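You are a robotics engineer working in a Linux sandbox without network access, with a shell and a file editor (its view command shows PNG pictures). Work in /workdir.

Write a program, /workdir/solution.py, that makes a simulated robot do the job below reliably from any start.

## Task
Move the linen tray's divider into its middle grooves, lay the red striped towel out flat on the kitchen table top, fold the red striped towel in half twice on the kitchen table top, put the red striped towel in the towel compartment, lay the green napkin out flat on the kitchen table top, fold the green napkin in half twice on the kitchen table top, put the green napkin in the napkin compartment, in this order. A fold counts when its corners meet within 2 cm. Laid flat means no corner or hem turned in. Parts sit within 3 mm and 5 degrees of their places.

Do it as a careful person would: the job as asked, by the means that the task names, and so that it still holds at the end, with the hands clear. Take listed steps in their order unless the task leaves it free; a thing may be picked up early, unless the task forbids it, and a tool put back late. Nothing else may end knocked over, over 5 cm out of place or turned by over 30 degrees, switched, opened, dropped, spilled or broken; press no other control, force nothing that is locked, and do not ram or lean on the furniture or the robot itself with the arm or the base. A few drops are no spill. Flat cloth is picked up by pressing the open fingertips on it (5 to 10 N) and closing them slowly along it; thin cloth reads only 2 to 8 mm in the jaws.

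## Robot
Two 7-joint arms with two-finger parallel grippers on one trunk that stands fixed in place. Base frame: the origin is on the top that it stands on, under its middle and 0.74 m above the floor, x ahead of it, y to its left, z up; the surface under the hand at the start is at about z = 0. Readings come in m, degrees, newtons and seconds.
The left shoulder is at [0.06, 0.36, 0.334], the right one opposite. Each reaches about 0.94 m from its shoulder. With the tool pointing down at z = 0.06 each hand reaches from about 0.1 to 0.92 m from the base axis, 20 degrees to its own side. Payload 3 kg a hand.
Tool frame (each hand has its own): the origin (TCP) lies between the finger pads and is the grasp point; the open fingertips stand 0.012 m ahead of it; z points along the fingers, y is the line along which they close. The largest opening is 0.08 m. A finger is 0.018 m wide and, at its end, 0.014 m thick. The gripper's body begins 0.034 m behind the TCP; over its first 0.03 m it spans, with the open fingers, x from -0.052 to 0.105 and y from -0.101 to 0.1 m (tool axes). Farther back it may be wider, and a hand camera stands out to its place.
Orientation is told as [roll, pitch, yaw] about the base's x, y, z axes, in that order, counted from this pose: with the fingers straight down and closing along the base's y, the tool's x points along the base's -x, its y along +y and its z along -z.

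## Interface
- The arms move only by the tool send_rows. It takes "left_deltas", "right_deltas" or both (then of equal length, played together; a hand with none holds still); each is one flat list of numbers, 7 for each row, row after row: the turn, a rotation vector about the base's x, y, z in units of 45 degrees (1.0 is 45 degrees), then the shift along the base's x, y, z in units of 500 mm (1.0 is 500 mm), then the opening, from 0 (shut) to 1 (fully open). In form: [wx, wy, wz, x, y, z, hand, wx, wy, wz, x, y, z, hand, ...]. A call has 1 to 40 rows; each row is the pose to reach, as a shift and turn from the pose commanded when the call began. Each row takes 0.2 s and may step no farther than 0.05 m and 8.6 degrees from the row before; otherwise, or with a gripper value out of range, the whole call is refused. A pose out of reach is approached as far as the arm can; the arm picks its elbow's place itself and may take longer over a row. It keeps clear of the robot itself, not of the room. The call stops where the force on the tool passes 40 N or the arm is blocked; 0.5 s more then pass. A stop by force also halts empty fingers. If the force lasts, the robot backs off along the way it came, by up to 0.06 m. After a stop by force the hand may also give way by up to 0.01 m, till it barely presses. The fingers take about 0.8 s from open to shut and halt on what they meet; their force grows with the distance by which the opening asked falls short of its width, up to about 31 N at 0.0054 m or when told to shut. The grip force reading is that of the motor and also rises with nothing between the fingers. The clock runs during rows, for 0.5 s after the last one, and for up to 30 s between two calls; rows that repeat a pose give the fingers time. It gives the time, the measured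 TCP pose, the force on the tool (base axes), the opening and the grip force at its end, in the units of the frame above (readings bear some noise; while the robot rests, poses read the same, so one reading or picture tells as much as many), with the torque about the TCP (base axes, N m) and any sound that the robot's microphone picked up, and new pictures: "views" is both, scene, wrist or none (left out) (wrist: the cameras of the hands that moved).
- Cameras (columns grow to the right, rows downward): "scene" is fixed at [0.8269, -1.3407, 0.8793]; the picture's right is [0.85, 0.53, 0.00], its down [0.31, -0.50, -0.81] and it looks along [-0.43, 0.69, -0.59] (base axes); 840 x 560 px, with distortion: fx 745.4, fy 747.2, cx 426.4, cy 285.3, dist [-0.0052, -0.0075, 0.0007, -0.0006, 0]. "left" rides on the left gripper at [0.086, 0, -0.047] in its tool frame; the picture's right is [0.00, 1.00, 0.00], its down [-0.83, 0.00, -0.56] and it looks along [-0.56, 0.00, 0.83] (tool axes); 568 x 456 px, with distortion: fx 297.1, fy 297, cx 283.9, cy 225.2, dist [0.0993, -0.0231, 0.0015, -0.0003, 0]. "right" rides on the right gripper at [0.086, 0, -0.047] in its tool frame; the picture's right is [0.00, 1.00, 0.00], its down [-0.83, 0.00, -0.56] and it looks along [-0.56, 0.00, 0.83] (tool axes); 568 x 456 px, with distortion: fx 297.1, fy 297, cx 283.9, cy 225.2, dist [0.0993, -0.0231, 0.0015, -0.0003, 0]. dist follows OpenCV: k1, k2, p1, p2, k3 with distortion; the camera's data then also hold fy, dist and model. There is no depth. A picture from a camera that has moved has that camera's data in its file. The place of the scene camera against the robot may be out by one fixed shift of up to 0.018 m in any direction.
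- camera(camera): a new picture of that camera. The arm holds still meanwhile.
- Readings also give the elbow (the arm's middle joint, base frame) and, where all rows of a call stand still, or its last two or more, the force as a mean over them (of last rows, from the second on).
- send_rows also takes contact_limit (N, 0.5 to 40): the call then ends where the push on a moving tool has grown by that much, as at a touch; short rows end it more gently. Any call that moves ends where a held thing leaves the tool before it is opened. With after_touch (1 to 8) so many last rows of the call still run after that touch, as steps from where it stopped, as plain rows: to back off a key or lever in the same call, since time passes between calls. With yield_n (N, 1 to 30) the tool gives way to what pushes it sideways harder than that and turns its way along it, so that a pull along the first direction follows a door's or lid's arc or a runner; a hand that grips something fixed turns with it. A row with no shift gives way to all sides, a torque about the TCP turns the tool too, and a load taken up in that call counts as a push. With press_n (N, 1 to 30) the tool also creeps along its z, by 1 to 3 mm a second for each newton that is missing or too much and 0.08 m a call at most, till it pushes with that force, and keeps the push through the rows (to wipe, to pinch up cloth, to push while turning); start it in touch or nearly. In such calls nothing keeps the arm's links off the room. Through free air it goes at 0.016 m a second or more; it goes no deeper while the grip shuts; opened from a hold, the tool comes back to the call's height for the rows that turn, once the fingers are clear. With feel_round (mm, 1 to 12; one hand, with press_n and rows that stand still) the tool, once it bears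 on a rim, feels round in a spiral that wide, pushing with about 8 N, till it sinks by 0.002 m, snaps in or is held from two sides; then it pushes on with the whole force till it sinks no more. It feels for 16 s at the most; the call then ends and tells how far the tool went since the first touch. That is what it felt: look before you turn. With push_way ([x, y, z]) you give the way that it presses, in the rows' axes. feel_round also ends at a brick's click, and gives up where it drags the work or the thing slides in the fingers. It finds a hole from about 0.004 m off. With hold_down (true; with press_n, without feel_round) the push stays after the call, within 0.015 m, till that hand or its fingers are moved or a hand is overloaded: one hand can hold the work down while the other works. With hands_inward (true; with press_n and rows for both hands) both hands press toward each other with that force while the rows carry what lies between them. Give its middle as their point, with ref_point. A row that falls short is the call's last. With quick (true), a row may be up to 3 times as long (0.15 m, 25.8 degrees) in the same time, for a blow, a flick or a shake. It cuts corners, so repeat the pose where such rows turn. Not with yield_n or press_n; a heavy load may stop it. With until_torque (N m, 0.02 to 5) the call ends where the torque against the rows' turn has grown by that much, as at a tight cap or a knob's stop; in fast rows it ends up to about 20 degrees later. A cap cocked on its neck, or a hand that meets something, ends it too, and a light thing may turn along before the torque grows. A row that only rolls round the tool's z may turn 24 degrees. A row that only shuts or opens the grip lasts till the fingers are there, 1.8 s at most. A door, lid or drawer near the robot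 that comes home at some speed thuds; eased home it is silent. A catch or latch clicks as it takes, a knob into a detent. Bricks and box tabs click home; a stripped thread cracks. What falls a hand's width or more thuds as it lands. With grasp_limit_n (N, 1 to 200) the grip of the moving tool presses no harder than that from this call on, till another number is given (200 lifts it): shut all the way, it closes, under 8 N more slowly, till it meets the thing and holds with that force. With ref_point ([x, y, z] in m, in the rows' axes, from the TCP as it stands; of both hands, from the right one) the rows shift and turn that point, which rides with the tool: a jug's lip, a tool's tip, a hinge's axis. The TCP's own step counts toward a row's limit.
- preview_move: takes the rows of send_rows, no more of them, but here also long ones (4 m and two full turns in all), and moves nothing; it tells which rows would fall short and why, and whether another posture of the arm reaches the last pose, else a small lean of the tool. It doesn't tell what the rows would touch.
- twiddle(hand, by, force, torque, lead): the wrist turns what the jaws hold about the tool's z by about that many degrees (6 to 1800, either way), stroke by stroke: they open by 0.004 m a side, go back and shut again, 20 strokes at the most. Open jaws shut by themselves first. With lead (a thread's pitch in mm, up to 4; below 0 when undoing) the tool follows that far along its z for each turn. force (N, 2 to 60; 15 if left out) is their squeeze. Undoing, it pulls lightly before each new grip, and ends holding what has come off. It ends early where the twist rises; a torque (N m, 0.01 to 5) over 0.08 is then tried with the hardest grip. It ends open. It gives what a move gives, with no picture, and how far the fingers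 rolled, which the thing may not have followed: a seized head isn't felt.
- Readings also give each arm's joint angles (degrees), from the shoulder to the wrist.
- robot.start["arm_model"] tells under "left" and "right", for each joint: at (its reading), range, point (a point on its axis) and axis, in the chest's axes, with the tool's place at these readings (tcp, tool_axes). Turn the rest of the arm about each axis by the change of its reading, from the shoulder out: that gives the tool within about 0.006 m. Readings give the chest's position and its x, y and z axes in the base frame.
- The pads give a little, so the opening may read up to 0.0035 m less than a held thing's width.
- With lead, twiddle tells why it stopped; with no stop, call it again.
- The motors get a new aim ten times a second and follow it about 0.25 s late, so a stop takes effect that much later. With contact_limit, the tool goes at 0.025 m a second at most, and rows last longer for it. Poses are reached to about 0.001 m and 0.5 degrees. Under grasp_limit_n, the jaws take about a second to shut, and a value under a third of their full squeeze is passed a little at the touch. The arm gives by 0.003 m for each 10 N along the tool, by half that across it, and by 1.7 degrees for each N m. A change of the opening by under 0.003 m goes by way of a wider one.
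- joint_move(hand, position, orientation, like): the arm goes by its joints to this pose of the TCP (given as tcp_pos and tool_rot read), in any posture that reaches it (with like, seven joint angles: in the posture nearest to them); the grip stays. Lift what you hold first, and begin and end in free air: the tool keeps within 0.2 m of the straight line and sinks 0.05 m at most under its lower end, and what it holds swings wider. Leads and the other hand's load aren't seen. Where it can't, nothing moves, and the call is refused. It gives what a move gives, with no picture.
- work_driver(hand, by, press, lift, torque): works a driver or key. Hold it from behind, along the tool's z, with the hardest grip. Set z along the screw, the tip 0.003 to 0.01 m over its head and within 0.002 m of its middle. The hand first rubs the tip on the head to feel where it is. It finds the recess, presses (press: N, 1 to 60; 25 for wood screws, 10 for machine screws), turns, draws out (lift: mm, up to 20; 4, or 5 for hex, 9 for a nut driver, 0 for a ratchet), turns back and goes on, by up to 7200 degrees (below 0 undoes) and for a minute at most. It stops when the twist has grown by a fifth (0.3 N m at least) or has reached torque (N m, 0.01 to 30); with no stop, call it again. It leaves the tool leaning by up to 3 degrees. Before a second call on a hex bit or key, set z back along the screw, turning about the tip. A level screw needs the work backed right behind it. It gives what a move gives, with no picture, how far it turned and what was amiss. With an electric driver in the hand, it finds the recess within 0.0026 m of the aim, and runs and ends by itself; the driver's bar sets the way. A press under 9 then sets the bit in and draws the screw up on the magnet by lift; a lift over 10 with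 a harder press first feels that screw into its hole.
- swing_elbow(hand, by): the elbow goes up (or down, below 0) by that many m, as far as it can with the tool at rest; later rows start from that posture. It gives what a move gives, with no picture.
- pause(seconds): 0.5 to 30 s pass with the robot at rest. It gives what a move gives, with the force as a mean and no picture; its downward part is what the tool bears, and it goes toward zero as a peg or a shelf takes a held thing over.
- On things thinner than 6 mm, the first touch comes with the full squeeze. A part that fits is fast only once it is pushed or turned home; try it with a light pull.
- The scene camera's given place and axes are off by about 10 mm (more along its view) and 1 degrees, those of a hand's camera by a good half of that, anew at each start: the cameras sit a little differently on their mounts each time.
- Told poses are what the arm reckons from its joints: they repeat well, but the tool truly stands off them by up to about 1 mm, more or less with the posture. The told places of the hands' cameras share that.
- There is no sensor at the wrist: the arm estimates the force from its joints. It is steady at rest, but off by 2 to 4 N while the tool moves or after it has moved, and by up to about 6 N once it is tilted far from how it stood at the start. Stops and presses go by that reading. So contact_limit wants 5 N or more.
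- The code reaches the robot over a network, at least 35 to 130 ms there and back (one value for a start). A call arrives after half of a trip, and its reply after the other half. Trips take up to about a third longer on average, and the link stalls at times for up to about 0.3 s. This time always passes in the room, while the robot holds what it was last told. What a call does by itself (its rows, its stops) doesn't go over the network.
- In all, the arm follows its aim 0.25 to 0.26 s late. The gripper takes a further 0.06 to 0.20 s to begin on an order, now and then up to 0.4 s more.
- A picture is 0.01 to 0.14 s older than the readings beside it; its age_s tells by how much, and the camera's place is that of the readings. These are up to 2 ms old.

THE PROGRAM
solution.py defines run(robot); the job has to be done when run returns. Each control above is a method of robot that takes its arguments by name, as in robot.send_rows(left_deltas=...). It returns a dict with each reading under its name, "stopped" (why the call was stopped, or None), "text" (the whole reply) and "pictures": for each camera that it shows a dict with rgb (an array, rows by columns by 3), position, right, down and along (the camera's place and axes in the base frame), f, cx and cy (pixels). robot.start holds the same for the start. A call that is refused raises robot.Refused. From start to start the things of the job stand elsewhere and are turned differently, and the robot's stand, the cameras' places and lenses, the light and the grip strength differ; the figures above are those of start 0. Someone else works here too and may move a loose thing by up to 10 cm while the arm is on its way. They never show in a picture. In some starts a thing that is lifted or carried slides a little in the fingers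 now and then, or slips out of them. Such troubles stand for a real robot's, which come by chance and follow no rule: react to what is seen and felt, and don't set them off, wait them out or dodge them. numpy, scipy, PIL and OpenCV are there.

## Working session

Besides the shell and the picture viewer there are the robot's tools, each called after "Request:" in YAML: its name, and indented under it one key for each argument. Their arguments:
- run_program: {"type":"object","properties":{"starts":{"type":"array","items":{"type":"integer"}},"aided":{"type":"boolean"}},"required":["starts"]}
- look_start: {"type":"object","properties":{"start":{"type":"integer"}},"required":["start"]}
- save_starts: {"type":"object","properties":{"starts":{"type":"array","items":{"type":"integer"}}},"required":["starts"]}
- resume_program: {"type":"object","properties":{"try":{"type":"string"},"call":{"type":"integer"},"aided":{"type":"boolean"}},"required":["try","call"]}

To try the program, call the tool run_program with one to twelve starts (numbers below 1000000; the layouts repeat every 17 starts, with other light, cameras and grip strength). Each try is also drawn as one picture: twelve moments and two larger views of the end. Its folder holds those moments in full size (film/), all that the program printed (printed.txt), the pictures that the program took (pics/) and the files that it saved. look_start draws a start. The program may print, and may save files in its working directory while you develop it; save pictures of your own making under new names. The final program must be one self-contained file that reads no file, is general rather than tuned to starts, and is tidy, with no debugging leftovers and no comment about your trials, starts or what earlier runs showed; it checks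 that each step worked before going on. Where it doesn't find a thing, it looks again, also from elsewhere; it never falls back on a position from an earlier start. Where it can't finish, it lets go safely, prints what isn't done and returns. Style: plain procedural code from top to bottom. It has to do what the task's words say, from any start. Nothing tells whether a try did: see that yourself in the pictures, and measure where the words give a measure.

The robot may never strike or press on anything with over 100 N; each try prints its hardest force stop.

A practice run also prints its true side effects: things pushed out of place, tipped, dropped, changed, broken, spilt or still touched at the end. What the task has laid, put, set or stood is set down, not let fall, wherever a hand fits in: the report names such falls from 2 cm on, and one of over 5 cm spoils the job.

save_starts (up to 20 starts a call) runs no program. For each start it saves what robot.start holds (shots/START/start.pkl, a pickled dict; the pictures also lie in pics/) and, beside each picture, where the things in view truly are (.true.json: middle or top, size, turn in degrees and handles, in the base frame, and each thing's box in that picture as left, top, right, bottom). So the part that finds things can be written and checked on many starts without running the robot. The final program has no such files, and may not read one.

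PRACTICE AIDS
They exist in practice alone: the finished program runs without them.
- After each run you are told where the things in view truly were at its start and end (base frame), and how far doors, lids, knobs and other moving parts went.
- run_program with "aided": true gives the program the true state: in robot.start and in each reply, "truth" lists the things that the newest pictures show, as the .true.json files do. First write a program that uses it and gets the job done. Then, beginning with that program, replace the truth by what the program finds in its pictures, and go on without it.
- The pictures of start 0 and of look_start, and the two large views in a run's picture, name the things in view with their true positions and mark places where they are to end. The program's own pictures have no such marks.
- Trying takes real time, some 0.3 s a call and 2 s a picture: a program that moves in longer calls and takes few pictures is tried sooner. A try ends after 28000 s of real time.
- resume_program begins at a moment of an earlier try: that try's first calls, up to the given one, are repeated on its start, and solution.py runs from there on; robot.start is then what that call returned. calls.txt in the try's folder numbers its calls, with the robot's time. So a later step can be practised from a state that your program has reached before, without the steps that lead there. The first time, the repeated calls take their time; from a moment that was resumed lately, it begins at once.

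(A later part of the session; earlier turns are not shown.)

View /workdir/tmp/m.jpg

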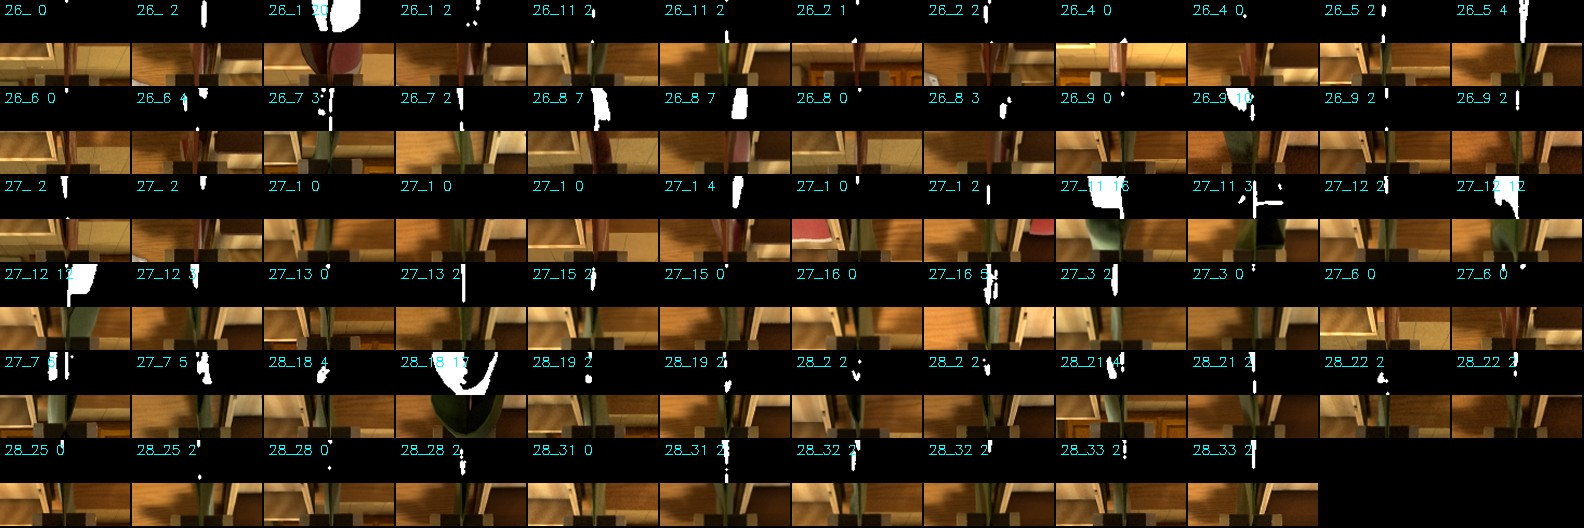

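```bash
cd /workdir; wc -l src/*.py; cat src/f_fold.py; cat src/z_dev.py
```

```text
  270 src/a_motion.py
  282 src/b_vision.py
  136 src/c_room.py
  350 src/d_hands.py
  438 src/e_spread.py
  329 src/f_fold.py
   88 src/z_dev.py
 1893 total


# ---------------------------------------------------------------- folding and putting away

JAMMED = 0.009  # from this reading on, cloth stands crosswise in the jaws
BITES = (0.022, 0.028, 0.034)  # how far from its crease a folded cloth is taken, try by try


def rectangular(shape, size, shortfall, slack, overhang):
    """Whether the outline is a rectangle of a size, square to the table, with no corner or edge astray by more than the slack."""
    fit = rectangle_of(shape)
    quad = fit['quad']
    sides = np.linalg.norm(quad - np.roll(quad, 1, 0), axis=1).reshape(2, 2) - size
    skew = abs(gap(quad[0], quad[2]) - gap(quad[1], quad[3]))
    return (not shape['cut'] and max(*fit['missing'], fit['stray'], sides.max() / 0.75, -sides.min(), 0.7 * skew) < slack
            and sides.mean(0).min() > -shortfall and over_table(quad, -overhang).all())


def folds_shown(shape, cloth):
    """0 for a cloth that lies flat, 1 or 2 for one that is neatly folded so often, else None."""
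    fit = rectangle_of(shape); log('RECT', fit['quad'], fit['missing'], fit['stray'], fit['length'], fit['depth'], shape['area'], truth(cloth))
    forms = ((1, 1), 0.009, 0.011, 0.004), ((0.5, 1), 0.012, 0.0125, 0.02), ((0.5, 0.5), 0.015, 0.013, 0.03)
    return next((folds for folds, (share, *limits) in enumerate(forms) if rectangular(shape, np.multiply(SIZE[cloth], share), *limits)), None)


def spots_abreast(right, left, opening):
    """The pinches at two places, closing across the line between them; None if they are out of reach."""
    ways = abreast((right + left) / 2, wrap(heading(left - right)), gap(right, left), PINCH_Z)
    ways = {hand: (*w[:3], opening) for hand, w in ways.items()}
    return ways if all(can_press(hand, *w[:3], -6) and over_table(w[0], 0.003) for hand, w in ways.items()) else None


def crease_spots(shape, cloth, folds):
    """The pinches at both ends of the next crease: the first one runs along x, the second along y."""
    quad = np.roll(rectangle_of(shape)['quad'], 1 - folds, 0)
    right, left = (quad[0] + quad[1]) / 2, (quad[2] + quad[3]) / 2
    along, insets = unit(left - right), (0.018, 0.008) if folds else (0.015 + REGRIP * D['slide'],) * 2
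    shift = -(0.002, 0.0072 if cloth == 'towel' else 0.004)[folds] * across(along)  # the half that ends on top comes out longer
    return spots_abreast(right + shift + insets[0] * along, left + shift - insets[1] * along, PINCH)


def smooth_corners(cloth, shape):
    """Stroke the corners outward, press them flat and draw out any pleat: a fold would tuck a curled corner under."""
    quad = rectangle_of(shape)['quad']
    for corners in (quad[[1, 2]], quad[[0, 3]]):
        strokes, pulls, slack = {}, {}, SIZE[cloth][0] - gap(*corners)
        for hand, corner in zip(('right', 'left'), corners):
            inward, yaw = at(np.sign(shape['middle'] - corner), 0), -90 * SIDE[hand]
            tip = shape['outline'][np.argmin(np.linalg.norm(shape['outline'] - corner, axis=1))]
            pleated = gap(tip, corner) > 0.0105
            p = at(tip, PINCH_Z) + 0.002 * inward if pleated else at(corner, PINCH_Z) + 0.008 * inward
            leans = [least_lean(hand, p, yaw) + leaning(bearing(hand, p), -degrees) for degrees in range(0, 25, 3)]
            lean = next((lean for lean in leans if can_press(hand, p, yaw, lean, 4)), leans[0])
            strokes[hand] = [way(p + back * inward + height * UP, yaw, 0.004, lean) for back, height in ((0.035, 0.05), (0.035, 0.009), (0, 0.005))]
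            pulls[hand] = at(pleated * (corner - tip) + (slack > 0.007) * slack / 2 * unit(corner - corners.mean(0)), 0)
        move(**{hand: stroke[:1] for hand, stroke in strokes.items()})
        move(step=0.015, **{hand: stroke[1:] for hand, stroke in strokes.items()})
        shares = np.r_[np.zeros(6), np.linspace(0, 1, 5), 1] if np.any(list(pulls.values())) else np.zeros(7)
        play({hand: [(tcp(hand) + share * pulls[hand], *here(hand)[1:]) for share in shares] for hand in HANDS}, press_n=6, push_way=[0, 0, -1])
        log('  pressed', pulls, st('left'), st('right'), truth(D['cloth'])[0])
        lift_off(HANDS, 0.045)


def corner_lies_flat(cloth, shape):
    """A look from straight above the near left corner, where a curled tip shows as missing: the first fold would tuck it under."""
    go('left', viewpoint(at(rectangle_of(shape)['quad'][3] + [0.02, -0.01], 0.44), 0, 18))
    missing = rectangle_of(see_cloth(picture('left', 'curl'), cloth, box_round(bench(), 0.33)))['missing']
    log('CURL', missing, truth(cloth)[0])
    S['curl allowed'] += 0.001
    return missing[2:].max() < S['curl allowed']


def several_layers(hand):
    """Whether the jaws read clearly more than they did on the single layer of the first fold."""
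    return holding(hand) and jaws(hand) > S['one layer']


def run_out_ridge(end, yaw, z):
    """The right hand closes loosely on the ridge that the left one holds up, runs along it to its end and shuts."""
    lean, along = leaning(yaw, 18), unit(tcp('left')[:2] - end[:2])
    start = tcp('left')[:2] - 0.105 * along
    go('right', way(at(end, z + 0.025), lean=lean), way(at(start, z + 0.025), lean=lean), way(at(start, z + 0.004), lean=lean), step=0.025)
    go('right', way(at(start, z), lean=lean))
    picture('right', 'ridge')
    go('right', way(at(start - 0.0075 * along, z), opening=LOOSE, lean=lean), way(at(start - 0.009 * along, z), lean=lean), step=0.001)
    log('ZIP', jaws('right'), truth(D['cloth'])[0])
    run_along('right', at(end, z))
    picture('right', 'two'); log('TWO', jaws('right'), jaws('left'), truth(D['cloth'])[0])


def take_both_layers(cloth, spots):
    """Take a folded cloth by its middle line. At the open edge a pinch would only get the upper layer.

    So the left hand pinches both layers up at the folded edge, and the right one follows that ridge.
    """
    p, yaw, _, opening = spots['left']
    spot = way(p, yaw, opening, leaning(yaw, 16))
    press_shut({'left': spot}, 10)
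    if not (several_layers('left') if cloth == 'towel' else holding('left')):
        let_go(['left'])
        spot = way(p - 0.005 * at(toward(yaw), 0), yaw, opening, spot[2])
        go('left', above(spot, 0.022), step=0.02)
        press_shut({'left': spot}, 12)
    z = tcp('left')[2] + 0.002
    for height in (0.013, 0.008, 0.008):
        go('left', way(tcp('left') + height * UP, lean=S['aim']['left'][1]), step=0.005)
        if not holding('left'):
            break
        run_out_ridge(*spots['right'][:2], z)
        if several_layers('right') and jaws('right') < JAMMED:
            return
        grip(['right'], PINCH)
    raise Trouble('the fingers did not get both layers')


def check_hold(cloth):
    if not all(holding(hand) for hand in HANDS):
        raise Trouble(f'the {cloth} is not in both hands')


def leave_crease():
    """Open both hands a little and take them away, the left one first."""
    play({hand: [here(hand, 0.02)] * 2 for hand in HANDS})
    move(step=0.015, **{hand: [way(tcp(hand) + 0.035 * UP, lean=S['aim'][hand][1])] for hand in HANDS})
    part_hands()


def part_hands():
    go('left', way(tcp('left') + [0.01, 0.08, 0.1], lean=S['aim']['left'][1]))


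def fold(cloth, shape, folds):
    """Lift the cloth by both ends of its middle line, so that its halves fall together, and draw it down on the table again.

    The first fold is drawn leftward, grazing the table at first; the second in over the table's front edge.
    """
    spots = crease_spots(shape, cloth, folds)
    approach(cloth, shape, spots)
    if folds:
        take_both_layers(cloth, spots)
    else:
        press_shut(spots)
        check_hold(cloth)
        S['one layer'] = min(jaws('right'), jaws('left') + 0.0003) + (0.0008 if cloth == 'towel' else 0.0004)
        regrip()
    check_hold(cloth)
    middle, direction, span = held_line()
    half, front, rim = SIZE[cloth][folds] / 2, S['table']['front'], S['tray']['middle'][1] + TRAY_WIDTH / 2
    if folds:
        y, out = rim + 0.138 + span / 2, front + 0.038
        lifted = [((max(middle[0], front - 0.15), y - 0.01), half + 0.03), ((out, y - 0.015), half + 0.03)]
        laid = [((out, y - 0.015), half - 0.055), ((front - 0.05, y), 0.07), ((front - 0.09, y), 0.045), ((front - 0.155, y), 0.03)]
    else:
        x, end = front - 0.161, rim + 0.114 + half
        lifted = [((x, middle[1] - 0.05), half - 0.02), ((x, middle[1] - 0.1), half + 0.03), ((x, rim + 0.033), half + 0.025)]
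        laid = [((x, rim + 0.046), half + 0.004), ((x, rim + 0.112), half - 0.012), ((x, rim + 0.152), half - 0.035), ((x, end - 0.035), 0.04), ((x, end), 0.02)]
    S['last seen'][cloth] = [bench()]
    together(abreast(middle, direction, span, 0.05), *[abreast(p, 90 * folds, span, z) for p, z in lifted], step=0.025, ease=3)
    rest(0.5)
    picture('right', 'hung'); picture('left', 'hung'); log('FOLD hung', st('left'), st('right'), truth(cloth)[0])
    check_hold(cloth)
    together(*[abreast(p, 90 * folds, span, z) for p, z in laid], step=0.02)
    picture('left', 'laid'); log('FOLD laid', st('left'), st('right'), truth(cloth)[0])
    leave_crease()
    dev_folded(folds)


def carry_spots(shape, bite):
    """The pinches at both ends of the second crease, with the near fingers beside the cloth and the far ones a bite in."""
    quad, opening = rectangle_of(shape)['quad'], bite + 0.008
    along = unit(quad[3] - quad[0])
    right, left = quad[[0, 3]] - (bite - opening / 2) * across(along)
    return spots_abreast(right + 0.021 * along, left - 0.013 * along, opening)


def take_crease(cloth, shape):
    """Plough the crease up with the near fingers against the far ones, which hold all the layers in place."""
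    tries = [spots for spots in (carry_spots(shape, bite) for bite in BITES) if spots]
    inward, hands = -across(unit(tries[0]['left'][0] - tries[0]['right'][0])), HANDS
    approach(cloth, shape, tries[0])
    for spots in tries:
        move(step=0.02, **{hand: [above(spots[hand], 0.022)] for hand in hands})
        press_shut({hand: spots[hand] for hand in hands}, 8, 5, at((spots['left'][3] / 2 - 0.001) * inward, 0))
        picture('right', 'plow'); log('PLOW', jaws('left'), jaws('right'), truth(cloth)[0])
        hands = [hand for hand, held in (('left', holding('left')), ('right', several_layers('right'))) if not held]
        if not hands:
            return inward
        grip(hands, 0.02)
        lift_off(hands, 0.025)
    raise Trouble('a pinch missed')


def put_away(cloth, shape):
    """Take the folded cloth by its crease and draw it into its compartment over that one's far side."""
    find_tray()
    station(left=view_of('left', bench(), 0.3))
    tray, far = S['tray'], S['half'][cloth] > 0
    inward = take_crease(cloth, shape)
    middle, direction, span = held_line()
    length = SIZE[cloth][1] / 2
    side, top, end = (TRAY_LENGTH / 2, TRAY_RIM, (-0.165, 0.054)) if far else (0.0, DIVIDER_TOP, (-0.156, 0.046))
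    sideways = 0.0 if far else TRAY_WIDTH / 2 - TRAY_WALL - 0.026 - span / 2
    path = [(0.02, length + 0.11), (0.02, length + top - 0.035), (-0.06, length + top - 0.055), (end[0] + 0.04, top + 0.015), end,
            (end[0] + 0.006, end[1] + 0.03)]
    path = [abreast(in_tray(tray, side + along, sideways, 0.0)[:2], heading(tray['along']) + 90, span, z) for along, z in path]
    S['last seen'][cloth] = [tray['middle']]
    together(abreast(middle + 0.01 * inward, direction, span, 0.05), abreast(middle + 0.06 * inward, 90, span, length + 0.11), path[0], step=0.028, ease=3)
    rest(0.5)
    picture('left', 'carry'); log('CARRY', st('left'), st('right'), truth(cloth)[0])
    check_hold(cloth)
    dev_trials(cloth, path, span, sideways)
    together(*path[1:-1], step=0.018)
    picture('left', 'put'); log('PUT', st('left'), st('right'), truth(cloth)[0])
    S['in tray'] = True
    play({hand: [here(hand, 0.018)] * 2 for hand in HANDS})
    together(path[-1], path[2], path[0], step=0.025)
    part_hands()


def stowed(cloth):
    """Whether the cloth lies neatly folded in its compartment."""
    pic = find_tray()
    middle = in_tray(S['tray'], S['half'][cloth] * 0.103, 0.0, 0.0)
    shape = see_cloth(pic, cloth, box_round(middle, 0.15), TRAY_FLOOR + 0.005)
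    log('STOWED', truth(cloth), shape and rectangle_of(shape))
    if shape is None or dev_spoil():
        return False
    offsets = (shape['outline'] - middle[:2]) @ np.array([S['tray']['along'], across(S['tray']['along'])]).T
    return rectangular(shape, np.array(SIZE[cloth]) / 2, 0.025, 0.025, 0) and (np.abs(offsets) < (0.112, 0.14)).all()


def spread(cloth, shape):
    """The next step toward laying the cloth flat."""
    slides = slide_spots(shape, cloth) if not S['slid'] else None
    S['slid'] = bool(slides)
    if slides:
        return slide_back(cloth, shape, slides)
    hem = open_hem(shape, cloth) if S['passes'] < 6 and shape['area'] > (0.55 if S['passes'] else 0.36) * np.prod(SIZE[cloth]) else None
    S['passes'] = S['passes'] + 1 if hem else 0
    if hem:
        lay_by_hem(cloth, shape, *hem)
    else:
        unfurl(cloth, shape)


def do_cloth(cloth):
    """Look at the cloth and do its next step, until it lies in its compartment. A spoilt step is done afresh."""
    S.update({'tried': [], 'laid outward': 0, 'passes': 0, 'slid': False, 'curl allowed': 0.0115, 'in tray': False})
    folded = strokes = snags = 0
    while S['now']['clock'] < S['give up'] and snags < 12:
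        try:
            if S['in tray'] and stowed(cloth):
                return
            S['in tray'] = False
            shape = find(cloth)
            folds = folds_shown(shape, cloth) if snags < 3 else None
            log('STATE', folds, folded, S['passes'], truth(cloth)[1])
            if folds == folded == 2 and carry_spots(shape, BITES[0]):
                print(f'Putting the {cloth} away.')
                put_away(cloth, shape)
            elif snags < 3 and strokes < (1 if folds == 0 else 2) and rectangular(shape, SIZE[cloth], 0.014, 0.025, 0.006):
                print(f'Smoothing the {cloth}.')
                strokes += 1
                log('SMOOTH')
                smooth_corners(cloth, shape)
            elif folds in (0, 1) and folds <= folded and crease_spots(shape, cloth, folds) and (folds or corner_lies_flat(cloth, shape)):
                print(f'Folding the {cloth}: fold {folds + 1}.')
                folded, S['passes'] = folds + 1, 0
                fold(cloth, shape, folds)
            else:
                print(f'Laying the {cloth} out.')
                folded = strokes = 0
                spread(cloth, shape)
            snags = 0
        except MISHAPS as trouble:
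            print('That did not work:', trouble)
            log('TROUBLE', trouble, st('left'), st('right'), '' if isinstance(trouble, Trouble) else traceback.format_exc())
            snags += 1
            recover(cloth)
    raise Trouble(f'too many tries with the {cloth}')


def recover(cloth):
    """Leave both hands empty, with the cloth set down."""
    for _ in range(3):
        try:
            return set_down(cloth)
        except Trouble as trouble:
            print('Setting down again:', trouble)
            log('TROUBLE in set_down', trouble, st('left'), st('right'))
    grip(HANDS, PINCH)


# ---------------------------------------------------------------- the job

PATIENCE = 4500  # seconds


def what_is_amiss():
    """A last look at the tray."""
    divider = see_divider(find_tray(), S['tray'])
    amiss = ['the divider'] if divider is None or abs(divider) > 0.008 else []
    return amiss + [f'the {cloth}' for cloth in SIZE if not stowed(cloth)]


def run(robot):
    S.update({'robot': robot, 'now': {k: v for k, v in robot.start.items() if k != 'pictures'}, 'aim': {}, 'wood': {},
              'last seen': {cloth: [] for cloth in SIZE}, 'give up': robot.start['clock'] + PATIENCE})
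    for hand in HANDS:
        read_aim(hand, 0, WIDE)
    undone = ['the divider', 'the towel', 'the napkin']
    dev_start(robot)
    try:
        survey()
        set_divider()
        undone.remove('the divider')
        for cloth in dev_order(('towel', 'napkin')):
            do_cloth(cloth)
            undone.remove(f'the {cloth}')
        undone = what_is_amiss()
    except MISHAPS as trouble:
        print('Stopped:', trouble)
        log('STOPPED', traceback.format_exc())
    try:
        station()
    except MISHAPS as trouble:
        print('The hands could not be parked:', trouble)
    print('Not done: ' + ', '.join(undone) + '.' if undone else 'The divider is set and both cloths are folded and put away.')
    log('END', undone)


import time, pickle, traceback
D = {'t0': time.time(), 'n': 0, 'calls': 0, 'truth': None, 'lane': 0}
def log(*a):
    def plain(x):
        if isinstance(x, (np.ndarray, float, np.floating)): return np.round(x, 4).tolist()
        if isinstance(x, (list, tuple)): return [plain(y) for y in x]
        if isinstance(x, dict): return {k: plain(y) for k, y in x.items()}
        return x
    t = ' '.join(str(plain(x)) for x in a)
    if D.get('quiet'): return
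    with open('log.txt', 'a') as f: f.write(f"[{time.time()-D['t0']:.0f}s {S['now']['clock']:.1f} c{D['calls']}] {t}\n")
def st(h):
    L = S['now']
    return f"{h[0].upper()} {np.round(L[h+'_tcp_pos'],3).tolist()} {[int(x) for x in L[h+'_tool_rot']]} F{[int(x) for x in L[h+'_contact_force']]} w{L[h+'_gripper_width']} g{L[h+'_grasp_force']:.0f} q{[int(x) for x in L[h+'_joint angles']]}"
def dev_call(reply):
    D['calls'] += 1
    if S['now']['clock'] > D['until'] + 25: raise SystemError('dev clock cap')
    if reply.get('truth'): D['truth'] = reply['truth']
def dev_save(pic, tag):
    D['n'] += 1
    png = cv2.imencode('.png', pic['rgb'][:, :, ::-1])[1]
    keep = {k: v for k, v in S.items() if k not in ('robot', 'now')}
    pickle.dump({'pic': {**pic, 'rgb': None}, 'png': png, 'truth': D['truth'], 'S': keep, 'calls': D['calls'],
                 'now': {k: v for k, v in S['now'].items() if k not in ('arm_model', 'truth')}}, open(f"s{D['n']:03d}_{pic['hand']}_{tag}.pkl", 'wb'))
def truth(cloth):
    for t in D['truth'] or []:
        if cloth in t['name'] and 'own_corners' in t: return np.array(t['own_corners']), t['lies_open']
    return np.zeros((4, 3)), None
LAYOUTS = [0.3734, 0.3442, 0.3581, 0.4321, 0.4224, 0.4454, 0.4293, 0.3984, 0.3761, 0.4456, 0.3932, 0.3126, 0.3457, 0.4309, 0.3882, 0.3931, 0.3596]
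LAYOUTZ = [0.3248, 0.306, 0.3199, 0.3388, 0.314, 0.3119, 0.3562, 0.2675, 0.283, 0.3378, 0.2905, 0.3486, 0.3541, 0.3414, 0.2712, 0.261, 0.2641]
D.update(cloth='towel', until=730, towel_first=(2, 4), spoil=(), slide=True)
def layout(robot):
    p = robot.start['right_tcp_pos']
    return int(np.argmin(np.hypot(np.array(LAYOUTS) - p[0], np.array(LAYOUTZ) - p[2])))
def dev_spoil():
    first = D['lane'] in D['spoil'] and not D.get('spoilt')
    D['spoilt'] = True
    return first
job = run
def run(robot):
    try: job(robot)
    except SystemError: pass
def dev_start(robot):
    D['lane'] = layout(robot); S['give up'] = D['until']
    D['slide'] = D['lane'] not in (3, 13, 15, 16)
    log('lane', D['lane'])
def dev_order(order):
    for cloth in order if D['lane'] in D['towel_first'] else order[::-1]:
        D['cloth'] = cloth; log('CLOTH', cloth)
        yield cloth
def dev_rect(x0, x1, y0, y1):
    q = np.array([(x0, y0), (x1, y0), (x1, y1), (x0, y1)])
    return {'outline': evenly(np.concatenate([a + np.linspace(0, 1, 200)[:, None] * (b - a) for a, b in zip(q, np.roll(q, -1, 0))]))}
def dev_folded(folds):
    if not folds: D['slide'] = not D['slide']
def dev_regrip():
    steps = (0.008, 0), (0.008, 0.009), (0.008, 0.009), (0.008, 0.009), (0.015, 0.009), (0.015, 0.009), (0.015, 0), (0.015, 0)
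    play({hand: [(tcp(hand) + height * UP, *here(hand, opening)[1:]) for height, opening in steps] for hand in HANDS})
    for hand in HANDS:
        squeeze_fully(hand)
        log('REGRIP', 'old', st(hand))
VARIANTS = {
 'now': [(0.02, 0.21, 0), (-0.06, 0.19, 0), (-0.116, 0.099, 0), (-0.156, 0.046, 0)],
 'yaw12': [(0.02, 0.21, 0), (-0.06, 0.19, 12), (-0.116, 0.099, 12), (-0.15, 0.062, 12), (-0.156, 0.046, 0)],
 'yaw24': [(0.02, 0.21, 0), (-0.065, 0.185, 24), (-0.116, 0.105, 24), (-0.15, 0.072, 24), (-0.156, 0.046, 0)],
 'low': [(0.02, 0.21, 0), (-0.05, 0.17, 0), (-0.085, 0.11, 0), (-0.108, 0.062, 0), (-0.156, 0.046, 0)],
 'graze': [(-0.018, 0.265, 0), (-0.018, 0.174, 0), (-0.05, 0.155, 0), (-0.09, 0.13, 0), (-0.13, 0.085, 0), (-0.156, 0.046, 0)],
 'high': [(0.02, 0.21, 0), (-0.06, 0.19, 0), (-0.122, 0.125, 0), (-0.156, 0.078, 0), (-0.156, 0.046, 0)]}
def dev_ways(name, span, sideways):
    return [abreast(in_tray(S['tray'], along + span / 2 * np.sin(np.radians(turn)), sideways, 0.0)[:2], 90 - turn, span, z) for along, z, turn in VARIANTS[name]]
def dev_trials(cloth, path, span, sideways):
    if cloth != 'napkin' or D.get('mock'): return
    names = list(VARIANTS); names = names[D['lane'] % 6:] + names[:D['lane'] % 6]
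    def back():
        together(abreast(in_tray(S['tray'], -0.11, sideways, 0.0)[:2], 70, span, 0.105), step=0.025); picture('right', 'tail'); log('TAIL', truth(cloth)[0])
        together(abreast(in_tray(S['tray'], -0.06, sideways, 0.0)[:2], 90, span, 0.27), path[0], step=0.03, ease=3)
        rest(0.5); check_hold(cloth)
    for k, name in enumerate(names * 3):
        together(*dev_ways(name, span, sideways), step=0.018)
        call('camera', camera='right'); log('TRIAL', name, truth(cloth)[0])
        back()
        if k == 5:
            for a, z in ((0.02, 0.21), (-0.06, 0.19), (-0.08, 0.157), (-0.1, 0.125), (-0.116, 0.099), (-0.13, 0.08), (-0.143, 0.063), (-0.156, 0.046)):
                together(abreast(in_tray(S['tray'], a, sideways, 0.0)[:2], 90, span, z), step=0.018)
                picture('right', 'step'); log('STEP', a, z, truth(cloth)[0])
            back()
```

```bash
cd /workdir; cat dev/h1.py; cat dev/ed.py; cat build.sh
```

```text
from o import *
import re
def width(pic,cloth):
    origin,turn=pic['tool']; y,z=np.meshgrid(np.arange(-0.03,0.03,0.0005),np.arange(0.002,0.022,0.0005))
    rgb,_=redraw(pic,origin+np.stack([np.full_like(y,0.012),y,z],-1)@turn.T)
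    m=morph(dyed(pic,cloth,*colours(rgb)),cv2.MORPH_OPEN,1)
    return np.percentile(m.sum(1),80)*0.5,rgb,m
ims=[];labs=[]
for d_ in sorted(glob.glob('/workdir/runs/02[678]_start*')):
    for f in sorted(glob.glob(d_+'/s*_right_hung.pkl')):
        d=load(f)
        if abs(S['aim']['right'][0])>30: continue
        n=int(f.split('/')[-1][1:4]); t=[x for x in d['truth'] if 'own_corners' in x and max(c[2] for c in x['own_corners'])>0.012 and x['own_corners'][0][1]>0]
        cloth='towel' if S['now']['right_tcp_pos'][2]>0.21 else 'napkin'; out=[]
        for g in (f,f.replace(f's{n:03d}_right',f's{n+1:03d}_left')):
            w,rgb,m=width(load(g)['pic'],cloth); out.append(w)
            ims.append(np.vstack([rgb*1.4,m[...,None]*np.ones(3)*255])[::-1]); labs.append(f'{d_[-11:].replace("start","").strip("s/0")} {w:.0f}')
        print(d_[-11:],cloth,int(S['now']['clock']),out)
sheet(ims,12,labs,130)
class F:
    def __init__(s,name): s.p='/workdir/src/'+name; s.t=open(s.p).read()
    def sub(s,a,b):
        assert s.t.count(a)==1,(s.t.count(a),a)
        s.t=s.t.replace(a,b); return s
    def span(s,a,b,new):
        i=s.t.index(a); j=s.t.index(b,i) if b else len(s.t)
        s.t=s.t[:i]+new+s.t[j:]; return s
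    def __enter__(s): return s
    def __exit__(s,e,*a):
        if e is None: open(s.p,'w').write(s.t)
#!/bin/bash
cd /workdir; cat src/[a-z]_*.py > solution.py; python3 -c "import ast;ast.parse(open('solution.py').read())" && python3 -m pyflakes solution.py 2>/dev/null; wc -l solution.py
```

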